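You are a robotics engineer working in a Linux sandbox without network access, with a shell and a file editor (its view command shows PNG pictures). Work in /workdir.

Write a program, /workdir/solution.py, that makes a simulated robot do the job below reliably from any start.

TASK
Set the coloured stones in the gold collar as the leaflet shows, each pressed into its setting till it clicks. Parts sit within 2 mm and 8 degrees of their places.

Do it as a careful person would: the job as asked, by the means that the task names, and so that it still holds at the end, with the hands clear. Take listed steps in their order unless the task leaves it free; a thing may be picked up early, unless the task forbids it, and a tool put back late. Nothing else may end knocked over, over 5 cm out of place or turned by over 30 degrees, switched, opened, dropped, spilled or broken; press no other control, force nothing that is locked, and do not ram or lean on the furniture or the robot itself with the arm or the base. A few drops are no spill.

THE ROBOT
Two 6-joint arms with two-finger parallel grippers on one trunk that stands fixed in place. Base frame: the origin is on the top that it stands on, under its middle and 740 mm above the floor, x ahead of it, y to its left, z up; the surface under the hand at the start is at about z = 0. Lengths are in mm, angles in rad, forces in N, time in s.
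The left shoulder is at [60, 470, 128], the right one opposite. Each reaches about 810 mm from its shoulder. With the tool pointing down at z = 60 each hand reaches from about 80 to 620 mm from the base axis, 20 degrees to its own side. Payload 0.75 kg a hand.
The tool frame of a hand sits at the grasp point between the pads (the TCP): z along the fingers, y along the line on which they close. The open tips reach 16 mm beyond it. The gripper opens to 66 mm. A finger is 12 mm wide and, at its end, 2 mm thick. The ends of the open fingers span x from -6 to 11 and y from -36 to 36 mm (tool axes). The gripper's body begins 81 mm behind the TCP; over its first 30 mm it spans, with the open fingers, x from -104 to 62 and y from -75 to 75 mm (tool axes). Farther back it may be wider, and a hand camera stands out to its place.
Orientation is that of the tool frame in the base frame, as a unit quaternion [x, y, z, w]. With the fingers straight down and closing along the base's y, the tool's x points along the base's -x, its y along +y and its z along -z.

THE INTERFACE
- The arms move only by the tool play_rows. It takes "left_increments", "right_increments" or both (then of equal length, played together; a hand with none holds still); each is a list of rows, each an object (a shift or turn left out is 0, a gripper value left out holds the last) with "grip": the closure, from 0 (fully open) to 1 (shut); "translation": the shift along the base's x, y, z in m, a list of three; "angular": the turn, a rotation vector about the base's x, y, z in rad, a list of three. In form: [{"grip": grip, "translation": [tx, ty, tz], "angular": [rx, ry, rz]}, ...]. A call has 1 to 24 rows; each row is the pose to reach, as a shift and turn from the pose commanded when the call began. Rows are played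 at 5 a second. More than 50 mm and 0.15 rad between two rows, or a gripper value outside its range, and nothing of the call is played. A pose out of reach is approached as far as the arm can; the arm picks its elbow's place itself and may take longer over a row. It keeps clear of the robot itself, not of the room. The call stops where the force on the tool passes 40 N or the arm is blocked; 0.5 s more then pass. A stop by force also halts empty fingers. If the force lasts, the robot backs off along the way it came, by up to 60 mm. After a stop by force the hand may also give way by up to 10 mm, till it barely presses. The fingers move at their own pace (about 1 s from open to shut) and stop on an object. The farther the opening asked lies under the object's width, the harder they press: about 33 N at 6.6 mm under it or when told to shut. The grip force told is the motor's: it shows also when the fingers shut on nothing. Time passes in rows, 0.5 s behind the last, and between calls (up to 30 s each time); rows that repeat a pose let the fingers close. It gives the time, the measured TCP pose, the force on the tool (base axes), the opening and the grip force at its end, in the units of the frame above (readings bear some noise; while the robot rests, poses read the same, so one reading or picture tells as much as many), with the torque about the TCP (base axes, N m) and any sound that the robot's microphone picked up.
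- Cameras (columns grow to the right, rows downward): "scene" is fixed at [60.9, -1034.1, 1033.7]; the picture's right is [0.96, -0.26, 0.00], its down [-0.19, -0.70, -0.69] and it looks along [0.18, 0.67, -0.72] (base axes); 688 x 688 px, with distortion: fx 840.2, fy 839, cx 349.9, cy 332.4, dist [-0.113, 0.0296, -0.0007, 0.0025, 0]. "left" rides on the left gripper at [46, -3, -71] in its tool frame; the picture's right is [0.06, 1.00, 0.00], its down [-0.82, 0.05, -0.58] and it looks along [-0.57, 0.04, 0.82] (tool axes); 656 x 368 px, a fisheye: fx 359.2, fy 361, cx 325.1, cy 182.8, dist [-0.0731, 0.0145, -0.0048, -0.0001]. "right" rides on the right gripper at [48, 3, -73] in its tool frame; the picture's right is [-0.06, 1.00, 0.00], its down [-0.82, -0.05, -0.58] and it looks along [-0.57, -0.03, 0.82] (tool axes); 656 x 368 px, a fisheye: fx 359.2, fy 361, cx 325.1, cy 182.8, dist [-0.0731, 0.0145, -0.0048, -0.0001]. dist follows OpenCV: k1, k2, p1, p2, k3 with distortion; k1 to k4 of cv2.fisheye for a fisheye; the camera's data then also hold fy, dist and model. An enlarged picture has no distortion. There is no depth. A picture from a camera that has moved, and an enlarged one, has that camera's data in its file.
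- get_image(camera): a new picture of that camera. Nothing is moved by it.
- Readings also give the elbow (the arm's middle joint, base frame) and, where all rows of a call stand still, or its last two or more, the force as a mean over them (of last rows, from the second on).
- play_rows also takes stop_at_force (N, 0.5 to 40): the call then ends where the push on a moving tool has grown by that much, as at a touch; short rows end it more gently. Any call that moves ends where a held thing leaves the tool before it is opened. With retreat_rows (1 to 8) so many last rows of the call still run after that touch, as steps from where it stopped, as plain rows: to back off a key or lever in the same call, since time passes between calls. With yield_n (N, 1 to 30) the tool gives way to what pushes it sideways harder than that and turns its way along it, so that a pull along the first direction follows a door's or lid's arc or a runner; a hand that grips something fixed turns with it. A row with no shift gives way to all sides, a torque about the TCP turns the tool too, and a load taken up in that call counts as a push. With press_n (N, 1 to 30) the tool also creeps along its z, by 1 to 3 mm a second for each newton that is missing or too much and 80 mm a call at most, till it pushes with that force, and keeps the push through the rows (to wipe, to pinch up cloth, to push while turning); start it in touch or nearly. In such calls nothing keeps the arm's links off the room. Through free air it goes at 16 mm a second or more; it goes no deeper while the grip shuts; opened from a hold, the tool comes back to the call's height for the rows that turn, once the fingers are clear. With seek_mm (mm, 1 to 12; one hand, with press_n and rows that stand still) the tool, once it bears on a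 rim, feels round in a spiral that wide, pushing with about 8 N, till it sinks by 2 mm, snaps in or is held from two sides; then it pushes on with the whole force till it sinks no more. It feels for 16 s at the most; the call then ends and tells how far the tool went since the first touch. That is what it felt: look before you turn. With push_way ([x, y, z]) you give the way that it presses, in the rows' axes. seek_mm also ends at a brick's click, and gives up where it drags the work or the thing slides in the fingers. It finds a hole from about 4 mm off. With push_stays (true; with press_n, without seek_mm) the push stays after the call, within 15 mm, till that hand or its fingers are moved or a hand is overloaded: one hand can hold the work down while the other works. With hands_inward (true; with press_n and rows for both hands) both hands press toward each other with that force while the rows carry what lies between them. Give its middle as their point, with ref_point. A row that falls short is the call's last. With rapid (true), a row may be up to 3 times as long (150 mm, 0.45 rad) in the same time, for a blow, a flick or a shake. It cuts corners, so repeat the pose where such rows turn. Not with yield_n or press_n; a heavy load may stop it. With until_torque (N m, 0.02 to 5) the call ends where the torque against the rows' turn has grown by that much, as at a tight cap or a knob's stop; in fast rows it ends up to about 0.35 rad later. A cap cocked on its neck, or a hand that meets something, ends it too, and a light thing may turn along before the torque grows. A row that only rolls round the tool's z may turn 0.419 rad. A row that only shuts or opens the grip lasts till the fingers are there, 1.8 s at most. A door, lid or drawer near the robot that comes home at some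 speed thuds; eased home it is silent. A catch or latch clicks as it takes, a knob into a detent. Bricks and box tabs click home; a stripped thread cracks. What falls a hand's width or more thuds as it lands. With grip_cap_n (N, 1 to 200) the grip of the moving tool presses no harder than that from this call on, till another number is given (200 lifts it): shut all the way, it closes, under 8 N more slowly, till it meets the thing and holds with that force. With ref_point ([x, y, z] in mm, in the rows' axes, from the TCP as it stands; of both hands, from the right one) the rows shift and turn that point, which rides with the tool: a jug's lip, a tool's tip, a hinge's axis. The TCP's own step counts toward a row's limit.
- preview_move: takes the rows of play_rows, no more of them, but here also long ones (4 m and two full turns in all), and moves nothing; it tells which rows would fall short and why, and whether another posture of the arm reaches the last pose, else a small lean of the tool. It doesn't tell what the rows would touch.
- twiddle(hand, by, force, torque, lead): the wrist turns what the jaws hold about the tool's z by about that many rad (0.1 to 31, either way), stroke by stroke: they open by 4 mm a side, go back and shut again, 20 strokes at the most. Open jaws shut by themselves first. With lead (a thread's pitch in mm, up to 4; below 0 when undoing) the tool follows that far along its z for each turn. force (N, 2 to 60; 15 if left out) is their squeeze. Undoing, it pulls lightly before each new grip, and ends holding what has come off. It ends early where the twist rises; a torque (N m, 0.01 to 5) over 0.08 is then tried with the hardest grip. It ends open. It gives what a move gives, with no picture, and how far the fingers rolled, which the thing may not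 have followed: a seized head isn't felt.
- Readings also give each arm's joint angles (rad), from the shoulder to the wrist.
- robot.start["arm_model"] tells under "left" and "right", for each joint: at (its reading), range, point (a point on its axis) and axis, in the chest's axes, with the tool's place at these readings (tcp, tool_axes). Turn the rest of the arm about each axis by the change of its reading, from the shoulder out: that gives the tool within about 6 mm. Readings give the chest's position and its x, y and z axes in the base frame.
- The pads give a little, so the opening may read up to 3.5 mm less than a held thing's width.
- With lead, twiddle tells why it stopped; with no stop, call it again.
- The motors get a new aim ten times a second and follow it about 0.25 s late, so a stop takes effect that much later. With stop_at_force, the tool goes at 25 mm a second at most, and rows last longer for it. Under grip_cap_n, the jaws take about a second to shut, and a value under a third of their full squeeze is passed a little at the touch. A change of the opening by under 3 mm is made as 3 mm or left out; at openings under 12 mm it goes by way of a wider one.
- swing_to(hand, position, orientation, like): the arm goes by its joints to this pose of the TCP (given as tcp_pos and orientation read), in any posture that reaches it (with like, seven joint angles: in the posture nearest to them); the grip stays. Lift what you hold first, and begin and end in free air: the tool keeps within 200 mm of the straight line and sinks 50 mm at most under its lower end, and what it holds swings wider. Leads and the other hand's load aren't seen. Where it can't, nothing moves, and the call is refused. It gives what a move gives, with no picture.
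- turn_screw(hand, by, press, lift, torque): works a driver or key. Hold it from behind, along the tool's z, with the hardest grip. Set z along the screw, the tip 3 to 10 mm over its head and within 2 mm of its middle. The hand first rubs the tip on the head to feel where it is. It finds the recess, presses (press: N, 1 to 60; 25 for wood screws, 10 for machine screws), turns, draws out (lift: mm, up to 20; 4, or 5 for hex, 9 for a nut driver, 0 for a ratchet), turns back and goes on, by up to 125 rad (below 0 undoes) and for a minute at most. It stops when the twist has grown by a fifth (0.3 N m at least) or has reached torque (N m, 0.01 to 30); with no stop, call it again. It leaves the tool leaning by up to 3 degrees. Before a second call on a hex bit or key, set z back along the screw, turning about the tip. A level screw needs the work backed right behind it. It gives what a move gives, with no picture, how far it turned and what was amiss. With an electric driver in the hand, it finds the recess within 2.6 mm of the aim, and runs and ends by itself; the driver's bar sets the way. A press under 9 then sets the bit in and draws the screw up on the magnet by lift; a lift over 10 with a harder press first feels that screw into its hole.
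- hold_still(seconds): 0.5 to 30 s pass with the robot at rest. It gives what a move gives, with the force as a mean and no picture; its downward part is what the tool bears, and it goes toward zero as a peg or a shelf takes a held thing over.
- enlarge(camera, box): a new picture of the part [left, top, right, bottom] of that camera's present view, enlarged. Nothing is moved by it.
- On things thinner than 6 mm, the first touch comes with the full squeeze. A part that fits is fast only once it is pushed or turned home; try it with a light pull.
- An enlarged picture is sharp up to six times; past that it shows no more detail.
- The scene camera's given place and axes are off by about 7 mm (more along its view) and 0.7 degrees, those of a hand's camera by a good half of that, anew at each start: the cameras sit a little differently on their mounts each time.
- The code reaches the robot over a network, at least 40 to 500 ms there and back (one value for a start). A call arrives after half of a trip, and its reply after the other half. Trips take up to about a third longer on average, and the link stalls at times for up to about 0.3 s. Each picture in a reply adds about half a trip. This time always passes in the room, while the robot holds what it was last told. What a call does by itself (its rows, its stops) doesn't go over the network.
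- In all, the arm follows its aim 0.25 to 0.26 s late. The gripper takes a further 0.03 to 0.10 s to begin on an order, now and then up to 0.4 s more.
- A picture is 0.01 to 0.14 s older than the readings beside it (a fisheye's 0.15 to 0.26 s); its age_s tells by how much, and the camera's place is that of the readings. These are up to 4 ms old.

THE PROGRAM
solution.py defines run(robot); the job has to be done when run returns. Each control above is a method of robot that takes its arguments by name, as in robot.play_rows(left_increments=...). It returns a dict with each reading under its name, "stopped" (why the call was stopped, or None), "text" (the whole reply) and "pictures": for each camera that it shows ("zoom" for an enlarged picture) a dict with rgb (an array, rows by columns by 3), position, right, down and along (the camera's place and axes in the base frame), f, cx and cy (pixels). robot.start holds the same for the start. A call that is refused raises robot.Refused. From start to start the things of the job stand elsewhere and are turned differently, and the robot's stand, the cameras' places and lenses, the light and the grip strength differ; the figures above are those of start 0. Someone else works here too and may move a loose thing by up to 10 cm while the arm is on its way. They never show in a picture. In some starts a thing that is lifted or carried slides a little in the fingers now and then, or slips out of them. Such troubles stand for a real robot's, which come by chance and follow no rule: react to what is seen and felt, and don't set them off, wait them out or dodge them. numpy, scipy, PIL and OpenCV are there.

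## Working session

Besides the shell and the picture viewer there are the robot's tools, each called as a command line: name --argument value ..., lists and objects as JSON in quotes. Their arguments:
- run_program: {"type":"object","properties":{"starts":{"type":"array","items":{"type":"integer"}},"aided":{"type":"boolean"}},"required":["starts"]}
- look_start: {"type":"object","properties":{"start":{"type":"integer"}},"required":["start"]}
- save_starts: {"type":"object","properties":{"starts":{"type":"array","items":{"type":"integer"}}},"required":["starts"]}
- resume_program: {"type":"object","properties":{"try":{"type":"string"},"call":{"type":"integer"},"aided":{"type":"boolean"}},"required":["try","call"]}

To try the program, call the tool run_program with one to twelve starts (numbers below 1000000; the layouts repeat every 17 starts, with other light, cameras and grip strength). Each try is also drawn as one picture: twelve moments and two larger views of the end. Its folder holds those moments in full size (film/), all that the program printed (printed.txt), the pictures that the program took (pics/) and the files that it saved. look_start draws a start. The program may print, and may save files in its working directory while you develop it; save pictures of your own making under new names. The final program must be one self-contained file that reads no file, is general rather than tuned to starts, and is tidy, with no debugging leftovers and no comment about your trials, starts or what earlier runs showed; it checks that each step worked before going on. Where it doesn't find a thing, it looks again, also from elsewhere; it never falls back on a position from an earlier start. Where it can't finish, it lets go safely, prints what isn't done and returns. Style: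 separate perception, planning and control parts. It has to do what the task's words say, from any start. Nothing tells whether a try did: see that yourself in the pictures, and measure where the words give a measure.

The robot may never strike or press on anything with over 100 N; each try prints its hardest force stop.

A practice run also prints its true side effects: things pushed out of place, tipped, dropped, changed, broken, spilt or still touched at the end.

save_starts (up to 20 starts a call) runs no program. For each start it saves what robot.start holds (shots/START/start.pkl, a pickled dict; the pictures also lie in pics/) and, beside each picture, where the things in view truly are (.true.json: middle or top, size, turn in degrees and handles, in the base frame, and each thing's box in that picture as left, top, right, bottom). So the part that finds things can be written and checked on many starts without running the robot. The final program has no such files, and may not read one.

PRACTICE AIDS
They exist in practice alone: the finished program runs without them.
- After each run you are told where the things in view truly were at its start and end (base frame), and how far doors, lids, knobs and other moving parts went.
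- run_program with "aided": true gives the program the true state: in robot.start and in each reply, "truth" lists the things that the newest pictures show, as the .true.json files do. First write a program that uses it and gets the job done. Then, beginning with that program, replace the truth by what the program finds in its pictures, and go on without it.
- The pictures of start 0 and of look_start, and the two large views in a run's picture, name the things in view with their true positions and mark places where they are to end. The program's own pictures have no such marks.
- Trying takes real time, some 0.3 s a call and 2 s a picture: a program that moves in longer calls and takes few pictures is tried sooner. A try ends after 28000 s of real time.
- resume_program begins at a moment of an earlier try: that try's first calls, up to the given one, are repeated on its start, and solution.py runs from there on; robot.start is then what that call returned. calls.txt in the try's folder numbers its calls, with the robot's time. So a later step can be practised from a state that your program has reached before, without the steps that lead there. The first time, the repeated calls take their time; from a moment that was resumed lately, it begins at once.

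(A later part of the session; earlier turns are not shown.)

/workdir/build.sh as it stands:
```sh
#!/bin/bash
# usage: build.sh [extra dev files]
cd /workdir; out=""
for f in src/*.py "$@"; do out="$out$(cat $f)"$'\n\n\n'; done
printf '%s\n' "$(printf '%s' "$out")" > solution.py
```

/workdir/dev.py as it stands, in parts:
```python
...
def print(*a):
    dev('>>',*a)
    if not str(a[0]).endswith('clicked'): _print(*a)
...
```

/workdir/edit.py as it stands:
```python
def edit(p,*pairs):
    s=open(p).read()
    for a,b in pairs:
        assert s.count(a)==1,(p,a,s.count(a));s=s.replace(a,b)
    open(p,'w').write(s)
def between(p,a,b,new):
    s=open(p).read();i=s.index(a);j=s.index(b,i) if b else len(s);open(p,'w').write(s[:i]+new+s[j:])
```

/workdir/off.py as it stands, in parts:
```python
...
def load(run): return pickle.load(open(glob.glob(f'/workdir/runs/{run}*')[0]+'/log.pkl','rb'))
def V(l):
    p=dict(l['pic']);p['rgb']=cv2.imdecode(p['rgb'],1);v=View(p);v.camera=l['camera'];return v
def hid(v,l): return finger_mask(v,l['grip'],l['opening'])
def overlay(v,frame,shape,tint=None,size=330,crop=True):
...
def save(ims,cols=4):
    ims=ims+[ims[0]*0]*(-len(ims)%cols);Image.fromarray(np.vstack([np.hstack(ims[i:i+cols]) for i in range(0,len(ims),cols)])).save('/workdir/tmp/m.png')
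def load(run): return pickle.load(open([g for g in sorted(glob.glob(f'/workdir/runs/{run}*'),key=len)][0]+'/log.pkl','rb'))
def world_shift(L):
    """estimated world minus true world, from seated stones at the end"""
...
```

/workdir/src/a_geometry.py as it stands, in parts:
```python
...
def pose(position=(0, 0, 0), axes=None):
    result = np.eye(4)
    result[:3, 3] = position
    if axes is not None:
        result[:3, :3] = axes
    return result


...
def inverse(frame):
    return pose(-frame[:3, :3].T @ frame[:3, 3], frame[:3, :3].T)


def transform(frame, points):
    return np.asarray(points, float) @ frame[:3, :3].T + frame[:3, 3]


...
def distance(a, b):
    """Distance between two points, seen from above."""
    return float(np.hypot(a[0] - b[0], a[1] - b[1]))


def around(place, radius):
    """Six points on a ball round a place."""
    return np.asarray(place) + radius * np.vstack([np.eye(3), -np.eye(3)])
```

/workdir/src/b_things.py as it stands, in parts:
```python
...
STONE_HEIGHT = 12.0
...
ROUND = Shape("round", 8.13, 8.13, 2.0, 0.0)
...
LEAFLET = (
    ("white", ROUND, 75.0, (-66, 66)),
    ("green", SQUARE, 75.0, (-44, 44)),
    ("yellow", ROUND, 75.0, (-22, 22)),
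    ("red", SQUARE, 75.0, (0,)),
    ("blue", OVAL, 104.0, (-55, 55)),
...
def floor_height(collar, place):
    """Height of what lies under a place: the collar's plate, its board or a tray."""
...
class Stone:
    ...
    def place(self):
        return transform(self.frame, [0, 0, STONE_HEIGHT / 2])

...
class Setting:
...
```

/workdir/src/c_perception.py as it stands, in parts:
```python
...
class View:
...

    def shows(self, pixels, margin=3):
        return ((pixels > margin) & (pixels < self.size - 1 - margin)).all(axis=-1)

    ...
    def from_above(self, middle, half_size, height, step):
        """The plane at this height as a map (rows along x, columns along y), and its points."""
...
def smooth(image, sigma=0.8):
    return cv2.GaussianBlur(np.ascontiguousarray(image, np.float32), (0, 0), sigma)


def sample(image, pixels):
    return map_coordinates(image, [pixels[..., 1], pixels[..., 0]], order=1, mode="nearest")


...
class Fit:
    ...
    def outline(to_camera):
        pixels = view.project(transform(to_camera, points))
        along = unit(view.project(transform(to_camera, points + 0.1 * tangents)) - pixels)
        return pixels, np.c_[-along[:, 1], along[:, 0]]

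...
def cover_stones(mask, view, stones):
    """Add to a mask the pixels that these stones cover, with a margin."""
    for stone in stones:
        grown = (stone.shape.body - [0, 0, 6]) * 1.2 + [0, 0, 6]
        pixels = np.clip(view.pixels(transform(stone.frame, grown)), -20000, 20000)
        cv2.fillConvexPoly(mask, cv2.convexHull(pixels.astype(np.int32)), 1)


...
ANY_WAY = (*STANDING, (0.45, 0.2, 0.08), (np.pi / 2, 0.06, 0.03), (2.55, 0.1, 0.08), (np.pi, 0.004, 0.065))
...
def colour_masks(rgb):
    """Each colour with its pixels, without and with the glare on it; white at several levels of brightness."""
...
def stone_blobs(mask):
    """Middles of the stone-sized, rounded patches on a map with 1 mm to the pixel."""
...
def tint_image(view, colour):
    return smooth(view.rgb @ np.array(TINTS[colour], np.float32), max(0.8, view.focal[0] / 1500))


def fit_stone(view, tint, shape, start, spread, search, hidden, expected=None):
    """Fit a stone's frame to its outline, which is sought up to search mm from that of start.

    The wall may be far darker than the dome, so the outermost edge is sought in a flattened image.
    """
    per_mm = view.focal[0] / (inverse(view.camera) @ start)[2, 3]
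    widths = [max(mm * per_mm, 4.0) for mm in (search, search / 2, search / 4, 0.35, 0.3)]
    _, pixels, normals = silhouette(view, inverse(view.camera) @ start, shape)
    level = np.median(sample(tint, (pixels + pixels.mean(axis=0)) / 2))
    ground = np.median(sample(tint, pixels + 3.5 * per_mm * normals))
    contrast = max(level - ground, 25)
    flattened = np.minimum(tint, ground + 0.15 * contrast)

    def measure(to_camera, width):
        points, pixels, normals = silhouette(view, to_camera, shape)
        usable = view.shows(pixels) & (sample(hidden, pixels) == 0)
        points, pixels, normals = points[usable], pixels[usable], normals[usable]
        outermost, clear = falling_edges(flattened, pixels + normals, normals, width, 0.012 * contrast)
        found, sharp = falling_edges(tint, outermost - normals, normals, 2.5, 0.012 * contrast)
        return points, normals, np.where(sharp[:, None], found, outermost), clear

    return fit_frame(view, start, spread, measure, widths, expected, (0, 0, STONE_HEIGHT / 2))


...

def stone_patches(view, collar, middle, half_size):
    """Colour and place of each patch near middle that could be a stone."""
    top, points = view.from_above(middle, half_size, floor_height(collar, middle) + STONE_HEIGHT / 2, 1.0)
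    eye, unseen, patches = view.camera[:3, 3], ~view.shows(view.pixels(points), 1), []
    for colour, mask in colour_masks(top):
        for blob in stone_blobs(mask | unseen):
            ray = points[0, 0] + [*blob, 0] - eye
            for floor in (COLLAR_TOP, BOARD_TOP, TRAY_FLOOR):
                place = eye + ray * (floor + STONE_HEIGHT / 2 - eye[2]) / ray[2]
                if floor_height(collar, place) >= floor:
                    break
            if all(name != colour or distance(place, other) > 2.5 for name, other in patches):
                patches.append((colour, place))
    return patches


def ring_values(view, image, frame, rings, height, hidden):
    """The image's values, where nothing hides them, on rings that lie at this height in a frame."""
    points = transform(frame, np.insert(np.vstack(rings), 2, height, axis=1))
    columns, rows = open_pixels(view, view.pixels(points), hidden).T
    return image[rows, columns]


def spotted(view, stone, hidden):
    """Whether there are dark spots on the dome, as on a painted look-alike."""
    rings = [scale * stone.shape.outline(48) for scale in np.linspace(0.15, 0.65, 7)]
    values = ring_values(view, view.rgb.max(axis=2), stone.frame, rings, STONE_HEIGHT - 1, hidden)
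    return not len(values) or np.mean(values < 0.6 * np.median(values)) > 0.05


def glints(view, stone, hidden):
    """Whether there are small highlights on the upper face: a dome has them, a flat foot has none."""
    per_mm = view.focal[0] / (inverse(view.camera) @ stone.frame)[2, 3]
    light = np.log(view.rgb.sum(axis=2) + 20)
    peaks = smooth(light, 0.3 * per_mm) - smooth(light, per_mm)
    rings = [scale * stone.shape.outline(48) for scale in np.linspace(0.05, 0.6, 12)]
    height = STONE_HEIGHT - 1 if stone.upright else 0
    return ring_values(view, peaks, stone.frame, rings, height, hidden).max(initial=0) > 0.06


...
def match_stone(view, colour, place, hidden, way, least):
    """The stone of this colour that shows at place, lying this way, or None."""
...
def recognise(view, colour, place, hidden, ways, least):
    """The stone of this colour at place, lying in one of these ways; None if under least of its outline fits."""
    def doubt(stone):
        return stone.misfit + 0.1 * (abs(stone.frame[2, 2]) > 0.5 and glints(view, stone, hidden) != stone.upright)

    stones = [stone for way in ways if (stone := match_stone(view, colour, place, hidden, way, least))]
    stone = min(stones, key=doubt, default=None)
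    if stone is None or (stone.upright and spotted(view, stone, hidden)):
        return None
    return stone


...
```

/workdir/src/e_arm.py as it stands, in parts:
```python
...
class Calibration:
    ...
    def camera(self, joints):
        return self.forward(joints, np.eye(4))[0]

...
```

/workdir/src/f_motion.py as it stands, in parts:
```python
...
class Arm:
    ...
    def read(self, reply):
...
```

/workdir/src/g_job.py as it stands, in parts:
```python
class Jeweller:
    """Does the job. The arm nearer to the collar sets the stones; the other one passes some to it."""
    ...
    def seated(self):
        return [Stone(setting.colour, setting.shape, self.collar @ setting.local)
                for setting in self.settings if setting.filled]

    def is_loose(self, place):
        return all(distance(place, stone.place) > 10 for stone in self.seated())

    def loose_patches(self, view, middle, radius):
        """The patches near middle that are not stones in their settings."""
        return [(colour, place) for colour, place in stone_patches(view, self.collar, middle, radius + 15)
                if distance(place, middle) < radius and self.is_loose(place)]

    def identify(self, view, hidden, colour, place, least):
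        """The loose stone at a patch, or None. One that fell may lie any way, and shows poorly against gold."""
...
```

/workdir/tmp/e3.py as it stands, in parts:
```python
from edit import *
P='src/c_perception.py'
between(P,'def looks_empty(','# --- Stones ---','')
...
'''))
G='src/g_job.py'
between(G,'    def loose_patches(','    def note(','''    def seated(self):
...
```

```bash
cd /workdir; ls -lt tmp | head -12; cat tmp/t45.py; echo ----; cat tmp/t44.py; echo ---; cat slip2.py
```

```text
total 239312
-rw-r--r-- 1 agent agent      2357 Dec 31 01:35 d2.py
-rw-r--r-- 1 agent agent      1734 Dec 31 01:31 d1.py
-rw-r--r-- 1 agent agent    861606 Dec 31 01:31 m.png
-rw-r--r-- 1 agent agent         0 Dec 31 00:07 dev.txt
-rw-r--r-- 1 agent agent       663 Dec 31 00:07 c10.py
-rw-r--r-- 1 agent agent      1297 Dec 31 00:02 c9.py
-rw-r--r-- 1 agent agent       358 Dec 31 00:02 c8.py
-rw-r--r-- 1 agent agent     11806 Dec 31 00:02 e3.py
-rw-r--r-- 1 agent agent      1847 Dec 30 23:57 c7.py
-rw-r--r-- 1 agent agent      1077 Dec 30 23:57 c6.py
-rw-r--r-- 1 agent agent     24106 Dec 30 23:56 G.pkl
exec(open('/workdir/off.py').read())
for run in sorted(glob.glob('runs/02[023789]*')):
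    try: L,M=load(run[5:])
    except Exception: continue
    # drift of tray stones between the first and the last sighting while still on the tray
    first={};out=[]
    tr=[(i,tuple(t['centre'][:2]),t['yaw']) for i,l in enumerate(L) for t in l.get('truth') or [] if t['name']=='stone tray' and t['centre'][1]>-100]
    for i,l in enumerate(L):
        for t in l.get('truth') or []:
            if t['name'].endswith('oval stone') and t['centre'][2]==10 and t['centre'][1]>-50:
                k=[k for k in first if k[0]==t['name'] and distance(k[1],t['centre'])<20]
                if k: first[k[0]]=round(distance(k[0][1],t['centre']))
                else: first[(t['name'],tuple(t['centre']))]=0
    if max(first.values(),default=0)>1: print(run,list(first.values()),sorted(set(x[1:] for x in tr)))
----
exec(open('/workdir/off.py').read())
for run in sorted(glob.glob('runs/02[23]*')+glob.glob('runs/028_start10')+glob.glob('runs/029*')+glob.glob('runs/030*')):
    try: L,M=load(run[5:])
    except Exception: continue
    out=[]
    for sgn in(1,-1):
        T=[(i,t['centre'][:2],t['yaw']) for i,l in enumerate(L) for t in l.get('truth') or [] if t['name']=='stone tray' and np.sign(t['centre'][1]+100)==sgn]
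        if T: out.append((T[0][0],T[-1][0],np.subtract(T[-1][1],T[0][1]),T[-1][2]-T[0][2]))
    print(run,out)
---
# experiment: let stones fall on the collar
RNG=None;DROPPED=[]
_insert=Jeweller.insert
def insert(self,setting):
    global RNG
    arm=self.setter
    if RNG is None: RNG=np.random.default_rng(int(abs(self.robot.start['right_tcp_pos'][0])*10)+7)
    if setting not in DROPPED and RNG.random()<0.75:
        DROPPED.append(setting);w=arm.load.width();name=str(arm.load)
        seat=self.collar@setting.local
        p=transform(self.collar,collar_point(RNG.uniform(64,112),np.float64(np.clip(setting.angle+RNG.uniform(-.4,.4),-1.2,1.2))))
        self.carry(arm,pose(p,seat[:3,:3]@rotation([0,0,RNG.uniform(-.5,.5)])))
        arm.set_opening(w+8);arm.set_opening(0)
        print('INJECTED DROP',name,p.round())
        raise Setback('dropped')
    return _insert(self,setting)
Jeweller.insert=insert
```

```bash
cd /workdir; cat tmp/d2.py; echo ----; cat tmp/d1.py; grep -n ">>" runs/038_start2001/dev.txt | head -60;  grep -n ">>" runs/038_start2005/dev.txt | head -60
```

```text
exec(open('/workdir/off.py').read())
data=pickle.load(open('/workdir/tmp/fall.pkl','rb'))
def spots(view,place,hidden):
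    per_mm=view.focal[0]/transform(inverse(view.camera),place)[2]
    value=view.rgb.max(axis=2);filled=cv2.morphologyEx(smooth(value),cv2.MORPH_CLOSE,np.ones((int(4*per_mm)|1,)*2))
    vals=ring_values(view,np.dstack([value,filled]),pose(place),[s*ROUND.outline(48) for s in np.linspace(.1,.65,8)],0,hidden)
    if not len(vals): return None
    v,f=vals.T;m=np.median(v)
    return [np.mean(v<.6*m),np.mean(v<.6*np.minimum(m,f)),np.mean(v<.7*np.minimum(m,f)),np.mean(v<.75*np.minimum(m,f))]
N=[]
rng=np.random.default_rng(0);A=[];B=[]
for d in data:
    if d['kind'][1]: continue
    v=V(d['l']);r=spots(v,d['c'],hid(v,d['l']))
    if r: A.append(r)
for p in sorted(glob.glob('/workdir/runs/0[23]*/log.pkl')):
    L=pickle.load(open(p,'rb'))[0];n=0
    try: sh0=world_shift(L)
    except Exception: sh0=np.full(3,np.nan)
    for i,l in enumerate(L):
        if l['tag'] in('survey','sight_stone') and not l['pic'].get('model') and not np.isnan(sh0).any() and i%2:
            v=V(l);h=hid(v,l)
            for t in l['truth']:
                c=np.array(t['centre'])+sh0
                if t['name'].endswith('stone') and t['centre'][2]==10 and l['side']=='right' and v.shows(v.pixels(around(c,11))).all():
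                    r=spots(v,c,h)
                    if r: N.append(r)
        T=[t for t in l['truth'] or [] if 'ladybird' in t['name']]
        if not T or l['pic'].get('model') or 'filled' not in l or n>12: continue
        v=V(l);h=hid(v,l);sh=None
        for t in T:
            if sh is None:
                try: sh=world_shift(L)
                except Exception: break
            c=np.array(t['centre'])+sh
            if np.isnan(c).any() or not v.shows(v.pixels(around(c,10))).all(): continue
            for col,pl in stone_patches(v,l['collar'],c,30):
                if distance(pl,c)<12 and col==t['name'].split()[0]:
                    r=spots(v,pl,h);n+=1
                    if r: B.append(r+[col,round(v.focal[0]/np.linalg.norm(pl-v.camera[:3,3]),1),0])
                    break
A=np.array(A);print(len(A),np.percentile(A,[50,90,98,100],axis=0)*100)
for b in sorted(B,key=lambda b:b[1])[:8]: print(np.array(b[:4])*100,*b[4:])
print(len(B))

print(len(N),np.percentile(N,[50,90,98,99.5,100],axis=0)*100)
----
exec(open('/workdir/off.py').read())
data=pickle.load(open('/workdir/tmp/fall.pkl','rb'))
def spots(view,place,hidden):
    per_mm=view.focal[0]/transform(inverse(view.camera),place)[2]
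    light=smooth(np.log(view.rgb.max(axis=2)+10))
    hollows=cv2.morphologyEx(light,cv2.MORPH_BLACKHAT,np.ones((int(4*per_mm)|1,)*2))
    vals=ring_values(view,hollows,pose(place),[s*ROUND.outline(48) for s in np.linspace(.1,.6,8)],0,hidden)
    return [np.mean(vals>t) for t in (.3,.4,.5,.7)] if len(vals) else None
rng=np.random.default_rng(0);A=[];B=[]
for d in data:
    if d['kind'][1]: continue
    v=V(d['l']);r=spots(v,d['c'],hid(v,d['l']))
    if r: A.append(r)
for p in sorted(glob.glob('/workdir/runs/0[23]*/log.pkl')):
    L=pickle.load(open(p,'rb'))[0];n=0
    for i,l in enumerate(L):
        T=[t for t in l['truth'] or [] if 'ladybird' in t['name']]
        if not T or l['pic'].get('model') or 'filled' not in l or n>12: continue
        v=V(l);h=hid(v,l);sh=None
        for t in T:
            if sh is None:
                try: sh=world_shift(L)
                except Exception: break
            c=np.array(t['centre'])+sh
            if np.isnan(c).any() or not v.shows(v.pixels(around(c,10))).all(): continue
            for col,pl in stone_patches(v,l['collar'],c,30):
                if distance(pl,c)<12 and col==t['name'].split()[0]:
                    r=spots(v,pl,h);n+=1
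                    if r: B.append(r+[col,round(v.focal[0]/np.linalg.norm(pl-v.camera[:3,3]),1),bool(recognise(v,col,pl,h,ANY_WAY,.45)) if n<4 else None])
                    break
A=np.array(A);print(len(A),np.percentile(A,[50,90,98,100],axis=0)*100)
for b in sorted(B,key=lambda b:b[1])[:30]: print(np.array(b[:4])*100,*b[4:])
print(len(B))
25:>> INJECTED DROP white round stone [ 259. -213.   21.]
26:>> white round stone at -66 degrees: dropped
75:>> white round stone at -66 degrees: clicked
149:>> white round stone at +66 degrees: the stone is not where it was
185:>> white round stone at +66 degrees: the fingers did not close on the stone
200:>> white round stone at +66 degrees: the fingers did not close on the stone
217:>> white round stone at +66 degrees: the fingers did not close on the stone
325:>> INJECTED DROP white round stone [232. -96.  21.]
326:>> white round stone at +66 degrees: dropped
385:>> white round stone at +66 degrees: clicked
394:>> INJECTED DROP green square stone [ 238. -202.   21.]
395:>> green square stone at -44 degrees: dropped
465:>> green square stone at -44 degrees: clicked
492:>> INJECTED DROP green square stone [227. -78.  21.]
493:>> green square stone at +44 degrees: dropped
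535:>> green square stone at +44 degrees: clicked
543:>> INJECTED DROP yellow round stone [ 192. -175.   21.]
544:>> yellow round stone at -22 degrees: dropped
598:>> yellow round stone at -22 degrees: clicked
642:>> yellow round stone at +22 degrees: clicked
675:>> red square stone at +0 degrees: clicked
690:>> INJECTED DROP blue oval stone [ 231. -222.   21.]
691:>> blue oval stone at -55 degrees: dropped
731:>> blue oval stone at -55 degrees: clicked
766:>> blue oval stone at +55 degrees: clicked
774:>> INJECTED DROP teal oval stone [ 215. -195.   21.]
775:>> teal oval stone at -33 degrees: dropped
820:>> teal oval stone at -33 degrees: clicked
864:>> teal oval stone at +33 degrees: clicked
875:>> INJECTED DROP red oval stone [ 202. -156.   21.]
876:>> red oval stone at -11 degrees: dropped
926:>> red oval stone at -11 degrees: clicked
967:>> red oval stone at +11 degrees: no such stone was found
1009:>> red oval stone at +11 degrees: no such stone was found
1054:>> red oval stone at +11 degrees: no such stone was found
1096:>> red oval stone at +11 degrees: no such stone was found
1137:>> red oval stone at +11 degrees: no such stone was found
1177:>> red oval stone at +11 degrees: no such stone was found
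1219:>> red oval stone at +11 degrees: no such stone was found
1260:>> red oval stone at +11 degrees: no such stone was found
1261:>> Not done: red oval stone at +11 degrees
20:>> white round stone at -66 degrees: the stone is not where it was
37:>> INJECTED DROP white round stone [ 275. -167.   21.]
38:>> white round stone at -66 degrees: dropped
74:>> white round stone at -66 degrees: clicked
108:>> white round stone at +66 degrees: clicked
151:>> INJECTED DROP green square stone [ 234. -106.   21.]
152:>> green square stone at -44 degrees: dropped
199:>> green square stone at -44 degrees: clicked
224:>> INJECTED DROP green square stone [222. -16.  21.]
225:>> green square stone at +44 degrees: dropped
276:>> green square stone at +44 degrees: clicked
308:>> yellow round stone at -22 degrees: clicked
328:>> INJECTED DROP yellow round stone [245. -49.  21.]
329:>> yellow round stone at +22 degrees: dropped
366:>> yellow round stone at +22 degrees: clicked
399:>> red square stone at +0 degrees: clicked
419:>> INJECTED DROP blue oval stone [ 248. -151.   21.]
420:>> blue oval stone at -55 degrees: dropped
440:>> blue oval stone at -55 degrees: the fingers did not get down beside the stone
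515:>> blue oval stone at -55 degrees: clicked
523:>> INJECTED DROP blue oval stone [237.  14.  21.]
524:>> blue oval stone at +55 degrees: dropped
574:>> blue oval stone at +55 degrees: clicked
593:>> INJECTED DROP teal oval stone [ 242. -106.   21.]
594:>> teal oval stone at -33 degrees: dropped
629:>> teal oval stone at -33 degrees: clicked
677:>> teal oval stone at +33 degrees: clicked
686:>> INJECTED DROP red oval stone [216. -88.  21.]
687:>> red oval stone at -11 degrees: dropped
736:>> red oval stone at -11 degrees: clicked
773:>> red oval stone at +11 degrees: no such stone was found
814:>> red oval stone at +11 degrees: no such stone was found
852:>> red oval stone at +11 degrees: no such stone was found
875:>> red oval stone at +11 degrees: the stone is not where it was
922:>> red oval stone at +11 degrees: no such stone was found
957:>> red oval stone at +11 degrees: no such stone was found
997:>> red oval stone at +11 degrees: no such stone was found
1035:>> red oval stone at +11 degrees: no such stone was found
1036:>> Not done: red oval stone at +11 degrees
```

```bash
cd /workdir; cp -r src bak/src_13; PYTHONPATH=. python - <<'E'
from edit import *
P='src/c_perception.py'
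between(P,'def spotted(','def glints(','''def spotted(view, place, hidden):
    """Whether the thing at place has dark spots, as a painted look-alike has."""
    value = view.rgb.max(axis=2)
    size = int(4 * view.scale(place)) | 1
    spotless = cv2.morphologyEx(smooth(value), cv2.MORPH_CLOSE, np.ones((size, size), np.uint8))
    rings = [scale * ROUND.outline(48) for scale in np.linspace(0.1, 0.65, 8)]
    values, without = ring_values(view, np.dstack([value, spotless]), pose(place), rings, 0, hidden).T
    return not len(values) or np.mean(values < 0.6 * np.minimum(np.median(values), without)) > 0.09


''')
edit(P,('''    def shows(self, pixels, margin=3):''','''    def scale(self, place):
        """Pixels to the mm at a place."""
        return self.focal[0] / transform(inverse(self.camera), place)[2]

    def shows(self, pixels, margin=3):'''),
('''    per_mm = view.focal[0] / (inverse(view.camera) @ start)[2, 3]
''','''    per_mm = view.scale(start[:3, 3])
'''),
('''    per_mm = view.focal[0] / (inverse(view.camera) @ stone.frame)[2, 3]
''','''    per_mm = view.scale(stone.frame[:3, 3])
'''),
('''        return stone.misfit + 0.1 * (abs(stone.frame[2, 2]) > 0.5 and glints(view, stone, hidden) != stone.upright)
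''','''        telling = colour != "white" and abs(stone.frame[2, 2]) > 0.5
        return stone.misfit + 0.1 * (telling and glints(view, stone, hidden) != stone.upright)
'''),
('''    if stone is None or (stone.upright and spotted(view, stone, hidden)):
        return None
    return stone
''','''    return None if stone is None or spotted(view, stone.place, hidden) else stone
'''),
('''def stone_patches(view, collar, middle, half_size):
    """Colour and place of each patch near middle that could be a stone."""
    top, points = view.from_above(middle, half_size, floor_height(collar, middle) + STONE_HEIGHT / 2, 1.0)
    eye, unseen, patches = view.camera[:3, 3], ~view.shows(view.pixels(points), 1), []
    for colour, mask in colour_masks(top):
        for blob in stone_blobs(mask | unseen):
''','''def stone_patches(view, collar, middle, half_size, seated):
    """Colour and place of each patch near middle that could be a stone, other than the seated ones."""
    top, points = view.from_above(middle, half_size, floor_height(collar, middle) + STONE_HEIGHT / 2, 1.0)
    eye, pixels, patches = view.camera[:3, 3], view.pixels(points), []
    for colour, mask in colour_masks(top):
        covered = np.zeros(view.rgb.shape[:2], np.uint8)
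        cover_stones(covered, view, [stone for stone in seated if stone.colour == colour])
        for blob in stone_blobs((mask & (sample(covered, pixels) == 0)) | ~view.shows(pixels, 1)):
'''))
edit('src/g_job.py',('''        return [(colour, place) for colour, place in stone_patches(view, self.collar, middle, radius + 15)
                if distance(place, middle) < radius and self.is_loose(place)]
''','''        patches = stone_patches(view, self.collar, middle, radius + 15, self.seated())
        return [(colour, place) for colour, place in patches
                if distance(place, middle) < radius and self.is_loose(place)]
'''))
E
./build.sh
cat > tmp/d3.py <<'E'
exec(open('/workdir/off.py').read())
for run in ('038_start2001','038_start2005'):
    L,M=load(run);sh=world_shift(L)
    J=Jeweller.__new__(Jeweller);J.settings=[Setting(c,s,r,np.radians(a)) for c,s,r,an in LEAFLET for a in an];J.fallen={'red'}
    ims=[];n=0
    for i,l in enumerate(L):
        if sum(l['filled'])<11 or l['tag'] not in('survey','sight_stone'): continue
        T=[t for t in l['truth'] or [] if t['name']=='red oval stone' and t['centre'][2]>20 and t['centre'][2]!=27]
        T+=[t for t in l['truth'] or [] if t['name']=='red oval stone' and t['centre'][2]==27 and False]
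        if not T: continue
        t=T[0];c=np.array(t['centre'])+sh;v=V(l);h=hid(v,l)
        if not v.shows(v.pixels(around(c,12))).all(): continue
        J.collar=l['collar']
        for s,f in zip(J.settings,l['filled']): s.filled=f
        t0=time.time();P=[p for col,p in J.loose_patches(v,c,170) if col=='red' and distance(p,c)<15];t1=time.time()
        S=[J.identify(v,h,'red',p,.65) for p in P] if not l['pic'].get('model') else []
        print(run,i,l['tag'],l['pic'].get('model'),t['centre'],t['tilt'],t['yaw'],len(P),round(t1-t0,1),[s and (s.shape.name,(s.place-c).round(1),round(np.degrees(np.arccos(s.frame[2,2]))),round(np.degrees(np.arctan2(s.frame[1,0],s.frame[0,0]))),round(s.misfit,2)) for s in S])
        n+=1
        if n>9: break
E
python tmp/d3.py
```

```text
038_start2001 232 survey fisheye [237.0, -184.0, 31.0] 54 125.0 2 0.6 []
038_start2001 245 survey fisheye [238.0, -184.0, 31.0] 58 128.0 0 0.6 []
038_start2001 248 survey fisheye [238.0, -184.0, 31.0] 58 128.0 0 0.6 []
038_start2001 253 survey fisheye [238.0, -184.0, 31.0] 58 128.0 0 0.5 []
038_start2001 256 survey fisheye [238.0, -184.0, 31.0] 58 128.0 0 0.7 []
038_start2001 259 survey fisheye [238.0, -184.0, 31.0] 58 128.0 0 0.6 []
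038_start2001 260 survey fisheye [238.0, -184.0, 31.0] 58 128.0 0 0.6 []
038_start2001 262 survey fisheye [238.0, -184.0, 31.0] 58 128.0 0 0.6 []
038_start2001 263 survey fisheye [238.0, -184.0, 31.0] 58 128.0 2 0.7 []
038_start2001 265 survey fisheye [238.0, -184.0, 31.0] 58 128.0 0 0.6 []
038_start2005 165 sight_stone None [201.0, 33.0, 24.0] 0 1.0 1 0.7 [('oval', array([-1.8, -1. , -0.5]), 0, 91, np.float64(0.12))]
038_start2005 166 sight_stone None [201.0, 33.0, 24.0] 0 1.0 1 0.7 [('oval', array([-1.7, -0.8, -0.1]), 0, 91, np.float64(0.16))]
```

```bash
cd /workdir; cat > tmp/d4.py <<'E'
exec(open('/workdir/off.py').read())
ims=[]
for run in ('038_start2001','038_start2005'):
    L,M=load(run);sh=world_shift(L)
    for i,l in enumerate(L):
        if sum(l['filled'])<11 or l['tag'] not in('survey','sight_stone'): continue
        T=[(t['centre'],t['tilt'],t['yaw']) for t in l['truth'] or [] if t['name']=='red oval stone']
        print(run,i,l['side'],l['tag'],l['pic'].get('model'),sum(l['filled']),T)
        if i>(245 if '2001' in run else 195): break
E
python tmp/d4.py; sed -n 875,935p runs/038_start2001/dev.txt | cut -c1-200
```

```text
038_start2001 230 right sight_stone None 11 [([173.0, 70.0, 10.0], 0, 14.0), ([224.0, -426.0, 10.0], 0, 34.0)]
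038_start2001 231 right sight_stone None 11 [([173.0, 70.0, 10.0], 0, 14.0), ([224.0, -426.0, 10.0], 0, 34.0)]
038_start2001 232 right survey fisheye 11 [([237.0, -184.0, 31.0], 54, 125.0), ([224.0, -426.0, 10.0], 0, 34.0)]
038_start2001 233 right survey None 11 [([237.0, -184.0, 31.0], 54, 125.0), ([224.0, -426.0, 10.0], 0, 34.0)]
038_start2001 234 right survey None 11 [([237.0, -184.0, 31.0], 54, 125.0), ([224.0, -426.0, 10.0], 0, 34.0)]
038_start2001 235 right sight_stone None 11 [([237.0, -184.0, 31.0], 54, 125.0), ([224.0, -426.0, 10.0], 0, 34.0)]
038_start2001 236 right sight_stone None 11 [([237.0, -184.0, 31.0], 54, 125.0), ([224.0, -426.0, 10.0], 0, 34.0)]
038_start2001 237 right sight_stone None 11 [([237.0, -184.0, 31.0], 54, 125.0), ([200.0, -66.0, 24.0], 0, 34.0)]
038_start2001 238 right sight_stone None 11 [([237.0, -184.0, 31.0], 54, 125.0), ([200.0, -66.0, 24.0], 0, 34.0)]
038_start2001 245 right survey fisheye 12 [([238.0, -184.0, 31.0], 58, 128.0), ([213.0, -190.0, 27.0], 0, 104.0)]
038_start2001 246 right survey None 12 [([238.0, -184.0, 31.0], 58, 128.0), ([213.0, -190.0, 27.0], 0, 104.0)]
038_start2005 159 right sight_stone None 11 [([232.0, 211.0, 10.0], 0, 0.0), ([195.0, -342.0, 10.0], 0, 32.0)]
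038_start2005 160 right sight_stone None 11 [([232.0, 211.0, 10.0], 0, 0.0), ([195.0, -342.0, 10.0], 0, 32.0)]
038_start2005 161 right survey fisheye 11 [([232.0, 211.0, 10.0], 0, 0.0), ([219.0, -70.0, 27.0], 179, -67.0)]
038_start2005 162 right survey None 11 [([232.0, 211.0, 10.0], 0, 0.0), ([219.0, -70.0, 27.0], 179, -67.0)]
038_start2005 163 left sight_stone None 11 [([232.0, 211.0, 10.0], 0, 0.0), ([219.0, -70.0, 27.0], 179, -67.0)]
038_start2005 164 left sight_stone None 11 [([232.0, 211.0, 10.0], 0, 0.0), ([219.0, -70.0, 27.0], 179, -67.0)]
038_start2005 165 right sight_stone None 11 [([201.0, 33.0, 24.0], 0, 1.0), ([219.0, -70.0, 27.0], 179, -67.0)]
038_start2005 166 right sight_stone None 11 [([201.0, 33.0, 24.0], 0, 1.0), ([219.0, -70.0, 27.0], 179, -67.0)]
038_start2005 173 right survey fisheye 12 [([213.0, -90.0, 27.0], 0, -74.0), ([217.0, -66.0, 27.0], 140, -84.0)]
038_start2005 174 right survey fisheye 12 [([213.0, -90.0, 27.0], 0, -74.0), ([217.0, -66.0, 27.0], 140, -84.0)]
038_start2005 175 right survey None 12 [([213.0, -90.0, 27.0], 0, -74.0), ([217.0, -66.0, 27.0], 140, -84.0)]
038_start2005 176 left survey fisheye 12 [([213.0, -90.0, 27.0], 0, -74.0), ([217.0, -66.0, 27.0], 140, -84.0)]
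038_start2005 177 left survey fisheye 12 [([213.0, -90.0, 27.0], 0, -74.0), ([217.0, -66.0, 27.0], 140, -84.0)]
038_start2005 178 left survey None 12 [([213.0, -90.0, 27.0], 0, -74.0), ([217.0, -66.0, 27.0], 140, -84.0)]
038_start2005 179 right survey fisheye 12 [([213.0, -90.0, 27.0], 0, -74.0), ([217.0, -66.0, 27.0], 140, -84.0)]
038_start2005 180 right survey fisheye 12 [([213.0, -90.0, 27.0], 0, -74.0), ([217.0, -66.0, 27.0], 140, -84.0)]
038_start2005 181 right survey None 12 [([213.0, -90.0, 27.0], 0, -74.0), ([217.0, -66.0, 27.0], 140, -84.0)]
038_start2005 182 left survey fisheye 12 [([213.0, -90.0, 27.0], 0, -74.0), ([217.0, -66.0, 27.0], 140, -84.0)]
038_start2005 183 left survey None 12 [([213.0, -90.0, 27.0], 0, -74.0), ([217.0, -66.0, 27.0], 140, -84.0)]
038_start2005 184 left survey None 12 [([213.0, -90.0, 27.0], 0, -74.0), ([217.0, -66.0, 27.0], 140, -84.0)]
038_start2005 185 left survey None 12 [([213.0, -90.0, 27.0], 0, -74.0), ([217.0, -66.0, 27.0], 140, -84.0)]
038_start2005 186 left survey fisheye 12 [([213.0, -90.0, 27.0], 0, -74.0), ([217.0, -66.0, 27.0], 140, -84.0)]
038_start2005 187 left survey None 12 [([213.0, -90.0, 27.0], 0, -74.0), ([217.0, -66.0, 27.0], 140, -84.0)]
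038_start2005 188 left survey None 12 [([213.0, -90.0, 27.0], 0, -74.0), ([217.0, -66.0, 27.0], 140, -84.0)]
038_start2005 189 right survey fisheye 12 [([213.0, -90.0, 27.0], 0, -74.0), ([217.0, -66.0, 27.0], 140, -84.0)]
038_start2005 190 right survey fisheye 12 [([213.0, -90.0, 27.0], 0, -74.0), ([217.0, -66.0, 27.0], 140, -84.0)]
038_start2005 191 left survey fisheye 12 [([213.0, -90.0, 27.0], 0, -74.0), ([217.0, -66.0, 27.0], 140, -84.0)]
038_start2005 192 left survey None 12 [([213.0, -90.0, 27.0], 0, -74.0), ([217.0, -66.0, 27.0], 140, -84.0)]
038_start2005 193 left survey fisheye 12 [([213.0, -90.0, 27.0], 0, -74.0), ([217.0, -66.0, 27.0], 140, -84.0)]
038_start2005 194 left survey None 12 [([213.0, -90.0, 27.0], 0, -74.0), ([217.0, -66.0, 27.0], 140, -84.0)]
038_start2005 195 left survey None 12 [([213.0, -90.0, 27.0], 0, -74.0), ([217.0, -66.0, 27.0], 140, -84.0)]
038_start2005 196 right survey fisheye 12 [([213.0, -90.0, 27.0], 0, -74.0), ([217.0, -66.0, 27.0], 140, -84.0)]
>> INJECTED DROP red oval stone [ 202. -156.   21.]
>> red oval stone at -11 degrees: dropped
 [232] call 1179 right survey 
 [233] call 1180 right survey 
 [234] call 1181 right survey 
   TEXT 1182 ["right hand would fall short: row 14 (row 14: the arm would meet the robot's body; short by 20.0 mm and 0.0 rad; no clear posture reaches the last pose from here; it does with the tool t
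   TEXT 1183 ["right hand would fall short: row 14 (row 14: the arm would meet the robot's body; short by 19.0 mm and 0.0 rad; no clear posture reaches the last pose from here; it does with the tool t
  move off [ 5.72 -0.26  2.06  1.41  0.18 -0.38] pick
 [235] call 1186 right sight_stone ('red oval stone', [224.0, -426.0, 10.0], 34.0, 0)
  rec red [ 193. -404.   10.] ('oval', array([ 193.6, -403.6,    9.1]), 124, 'tilt', 0, np.float64(0.11))
   TEXT 1187 ["right hand would fall short: row 14 (row 14: the arm would meet the robot's body; short by 31.0 mm and 0.0 rad; no clear posture reaches the last pose from here; it does with the tool t
   TEXT 1188 ["right hand would fall short: row 14 (row 14: the arm would meet the robot's body; short by 26.0 mm and 0.0 rad; no clear posture reaches the last pose from here; it does with the tool t
 [236] call 1191 right sight_stone ('red oval stone', [224.0, -426.0, 10.0], 34.0, 0)
  rec red [ 194. -404.   10.] ('oval', array([ 193.8, -403.5,    9.6]), 124, 'tilt', 0, np.float64(0.15))
  lined [-0.33 -0.47  0.  ] call 1196
  lowered 8.6 [-157.02  -73.36  -12.41] 2.8 take
  picked red oval stone [0.17 0.   4.92] 23.6 call 1198
  lowered 6.9 [-48.76  25.01  -2.98] 8.6 put_down
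  lowered -8 [-48.98  25.82   7.39] -3.2 <lambda>
  LETGO put_down right [ 0.38 -0.33  3.08] [-0.47  0.56 -5.44] [ -1.1    4.18 -21.14]
 [237] call 1210 right sight_stone ('red oval stone', [200.0, -66.0, 24.0], 34.0, 0)
  rec red [169. -45.  24.] ('oval', array([169.4, -44.6,  24.5]), 124, 'tilt', 0, np.float64(0.07))
 [238] call 1213 right sight_stone ('red oval stone', [200.0, -66.0, 24.0], 34.0, 0)
  rec red [170. -45.  24.] ('oval', array([169.5, -45. ,  24.1]), 124, 'tilt', 0, np.float64(0.17))
  move off [-4.47  0.3   0.27 -0.43  0.11 -0.39] approach
  lined [-0.05  0.66  0.  ] call 1216
  lowered 8.1 [-48.05  23.35   0.83] 3.1 take
  picked red oval stone [ 0.6  -0.    3.65] 16.3 call 1218
 [239] call 1221 right measure_load ('yellow round stone', [245.0, -142.0, 27.0], -16.0, 0)
  load (array([-0.44,  0.07, -0.06]), array([-0.02, -0.08, -4.41]))
 [240] call 1223 right insert ('red oval stone', [211.0, -190.0, 48.0], 101.0, 1)
  collar [ 0.12 -0.02  0.06  0.01 -0.01  0.02] 215 0.9
  lined [-0.29  0.19  0.  ] call 1228
 [241] call 1229 right insert ('red oval stone', [213.0, -189.0, 35.0], 101.0, 1)
  collar [-0.06 -0.02 -0.19 -0.03  0.1   0.03] 199 0.9
  lined [-0.19  0.27  0.  ] call 1229
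  lowered 10.1 [ 0.02 -0.27  0.97] 5.2 insert
 [242] call 1231 right sits ('red oval stone', [213.0, -190.0, 28.0], 101.0, 0)
  collar [-0.05  0.28  0.07  0.05  0.12  0.03] 180 0.9
  SITS oval [-0.08 -0.37  1.15] gripz 3.7
  lowered -8 [ 2.84  0.49 12.76] -3.3 <lambda>
  LETGO insert right [-0.34 -3.42  0.48] [-2.1   0.42 -7.79] [ -1.34   2.32 -22.42]
 [243] call 1236 right go_over ('red oval stone', [213.0, -190.0, 28.0], 104.0, 0)
  collar [ 0.15  0.17  0.07 -0.08  0.11 -0.01] 232 0.92
 [244] call 1237 right press_home ('red oval stone', [213.0, -190.0, 28.0], 104.0, 0)
  empty? False
  lined [ 0.66 -0.35  0.  ] call 1240
  lowered 10.6 [-0.65  2.34 13.4 ] 11.9 press_home
   TEXT 1242 ['heard: snap']
    push 20 33.5 True
    push 16 33.6 True
>> red oval stone at -11 degrees: clicked
  move off [ 3.48  0.52  3.42  1.15 -1.56  0.25] survey
 [245] call 1249 right survey 
 [246] call 1250 right survey 
  move off [ 4.71  5.03  1.33  1.04 -0.78  0.26] survey
 [247] call 1253 right survey 
 [248] call 1257 left survey 
 [249] call 1258 left survey 
  rec red [231. 299.  10.] None
  rec red [229. 384.  10.] None
```

```bash
cd /workdir; cat > tmp/d4.py <<'E'
exec(open('/workdir/off.py').read())
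ims=[]
for run,idx in (('038_start2001',(232,233,245,246)),('038_start2005',(161,162,173,175))):
    L,M=load(run);sh=world_shift(L)
    J=Jeweller.__new__(Jeweller);J.settings=[Setting(c,s,r,np.radians(a)) for c,s,r,an in LEAFLET for a in an];J.fallen={'red'}
    for i in idx:
        l=L[i];v=V(l);h=hid(v,l);J.collar=l['collar']
        for s,f in zip(J.settings,l['filled']): s.filled=f
        t=[t for t in l['truth'] if t['name']=='red oval stone' and t['tilt']>20][0];c=np.array(t['centre'])+sh
        top,pts=v.from_above(c,45,27,.25);top=top.clip(0,255).astype(np.uint8).copy()
        P=[(col,p) for col,p in J.loose_patches(v,c,45) if col=='red']
        for col,p in P:
            q=(p[:2]-pts[0,0,:2])/.25;cv2.circle(top,(int(q[1]),int(q[0])),5,(0,255,0),2)
        S=[J.identify(v,h,'red',p,.65) for _,p in P] if not l['pic'].get('model') else []
        print(run,i,len(P),[s and (s.shape.name,(s.place-c).round(1),round(np.degrees(np.arccos(s.frame[2,2]))),round(np.degrees(np.arctan2(s.frame[1,0],s.frame[0,0]))),round(s.misfit,2)) for s in S])
        ims.append(top)
save(ims)
E
python tmp/d4.py
```

```text
038_start2001 232 2 []
038_start2001 233 0 []
038_start2001 245 0 []
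038_start2001 246 0 []
038_start2005 161 1 []
038_start2005 162 1 [('oval', array([ 1.9,  0.9, -5.1]), 180, 24, np.float64(0.52))]
038_start2005 173 1 []
038_start2005 175 0 []
```

View /workdir/tmp/m.png

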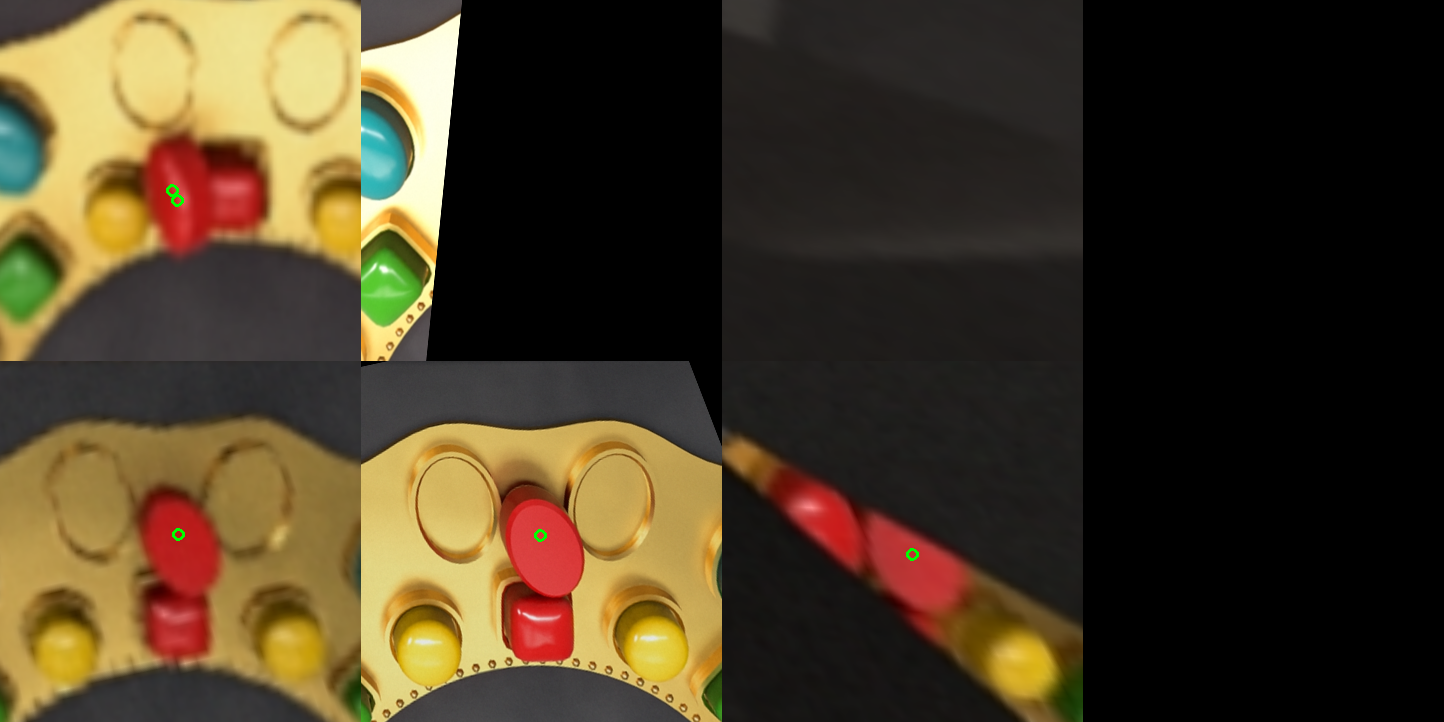

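```bash
cd /workdir; cat > tmp/d5.py <<'E'
exec(open('/workdir/off.py').read())
ims=[]
L,M=load('038_start2005');sh=world_shift(L);l=L[162];v=V(l);h=hid(v,l)
J=Jeweller.__new__(Jeweller);J.settings=[Setting(c,s,r,np.radians(a)) for c,s,r,an in LEAFLET for a in an];J.fallen={'red'};J.collar=l['collar']
for s,f in zip(J.settings,l['filled']): s.filled=f
t=[t for t in l['truth'] if t['name']=='red oval stone' and t['tilt']>20][0];c=np.array(t['centre'])+sh;print(t,c)
p=[p for col,p in J.loose_patches(v,c,45) if col=='red'][0]
for way in ANY_WAY:
    s=match_stone(v,'red',p,h,way,.33);print(way,s and (s.shape.name,s.place-c,s.misfit,np.degrees(np.arccos(s.frame[2,2]))))
    if s: ims.append(overlay(v,s.frame,s.shape))
ti=tint_image(v,'red');v2=copy(v);v2.rgb=np.dstack([ti]*3)*1.4;ims.append(overlay(v2,s.frame,s.shape))
save(ims,3)
E
python tmp/d5.py
```

```text
{'name': 'red oval stone', 'centre': [219.0, -70.0, 27.0], 'size': [18.0, 25.0, 12.0], 'yaw': -67.0, 'tilt': 179, 'foot_top_z': [21.0, 33.0]} [218.01 -63.16  27.  ]
(0.0, 0.004, 0.0) ('oval', array([ 1.98,  0.98, -2.41]), np.float64(0.4680419257290229), np.float64(0.008177899344805284))
(0.45, 0.2, 0.08) ('oval', array([ 2.16,  1.04, -3.04]), np.float64(0.7642380764678737), np.float64(21.05658241704608))
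(1.5707963267948966, 0.06, 0.03) None
(2.55, 0.1, 0.08) ('oval', array([-0.15,  0.37, -1.  ]), np.float64(0.7742592619325558), np.float64(144.10113984040456))
(3.141592653589793, 0.004, 0.065) ('oval', array([ 1.87,  0.94, -5.1 ]), np.float64(0.517825081303849), np.float64(179.99080799016494))
```

View /workdir/tmp/m.png

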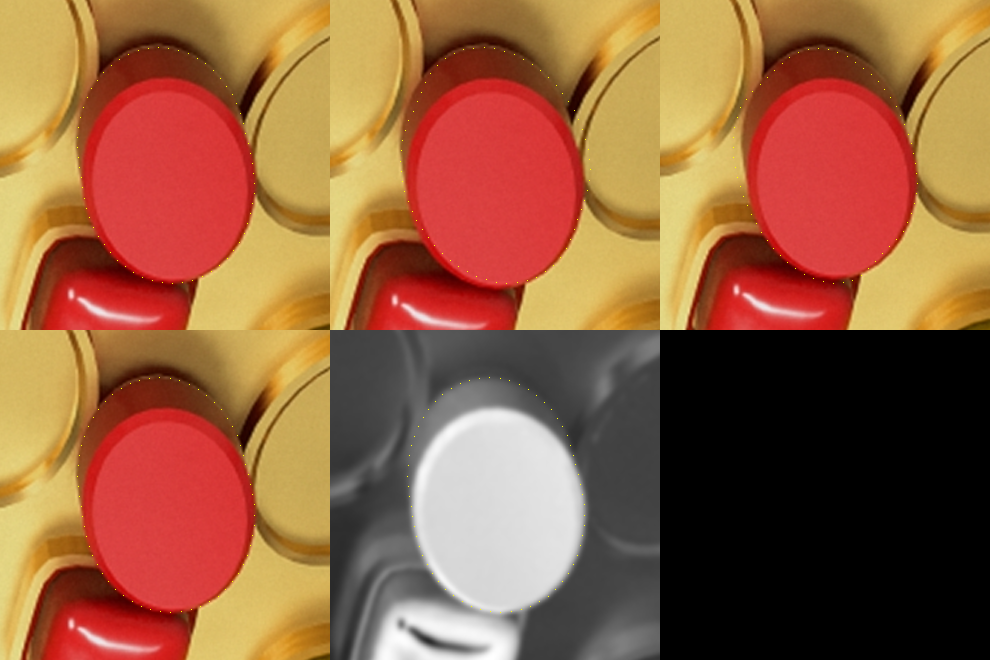

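```bash
cd /workdir; ./build.sh; awk 'length>120{print FILENAME": "FNR}' solution.py; python -m pyflakes solution.py 2>&1 | head; python - <<'E'
import ast,re,collections
s=open('/workdir/solution.py').read();t=ast.parse(s)
names=[n.name for n in ast.walk(t) if isinstance(n,(ast.FunctionDef,ast.ClassDef))]+[x.id for n in t.body if isinstance(n,ast.Assign) for x in n.targets if isinstance(x,ast.Name)]
print([n for n in names if len(re.findall(r'\b'+n+r'\b',s))<2])
E
cp solution.py bak/solution_B.py; cp -r src bak/src_14; md5sum solution.py
```

```text
python3.13: No module named pyflakes
['run']
202bbae05732ae84ef70f33502d5da18  solution.py
```

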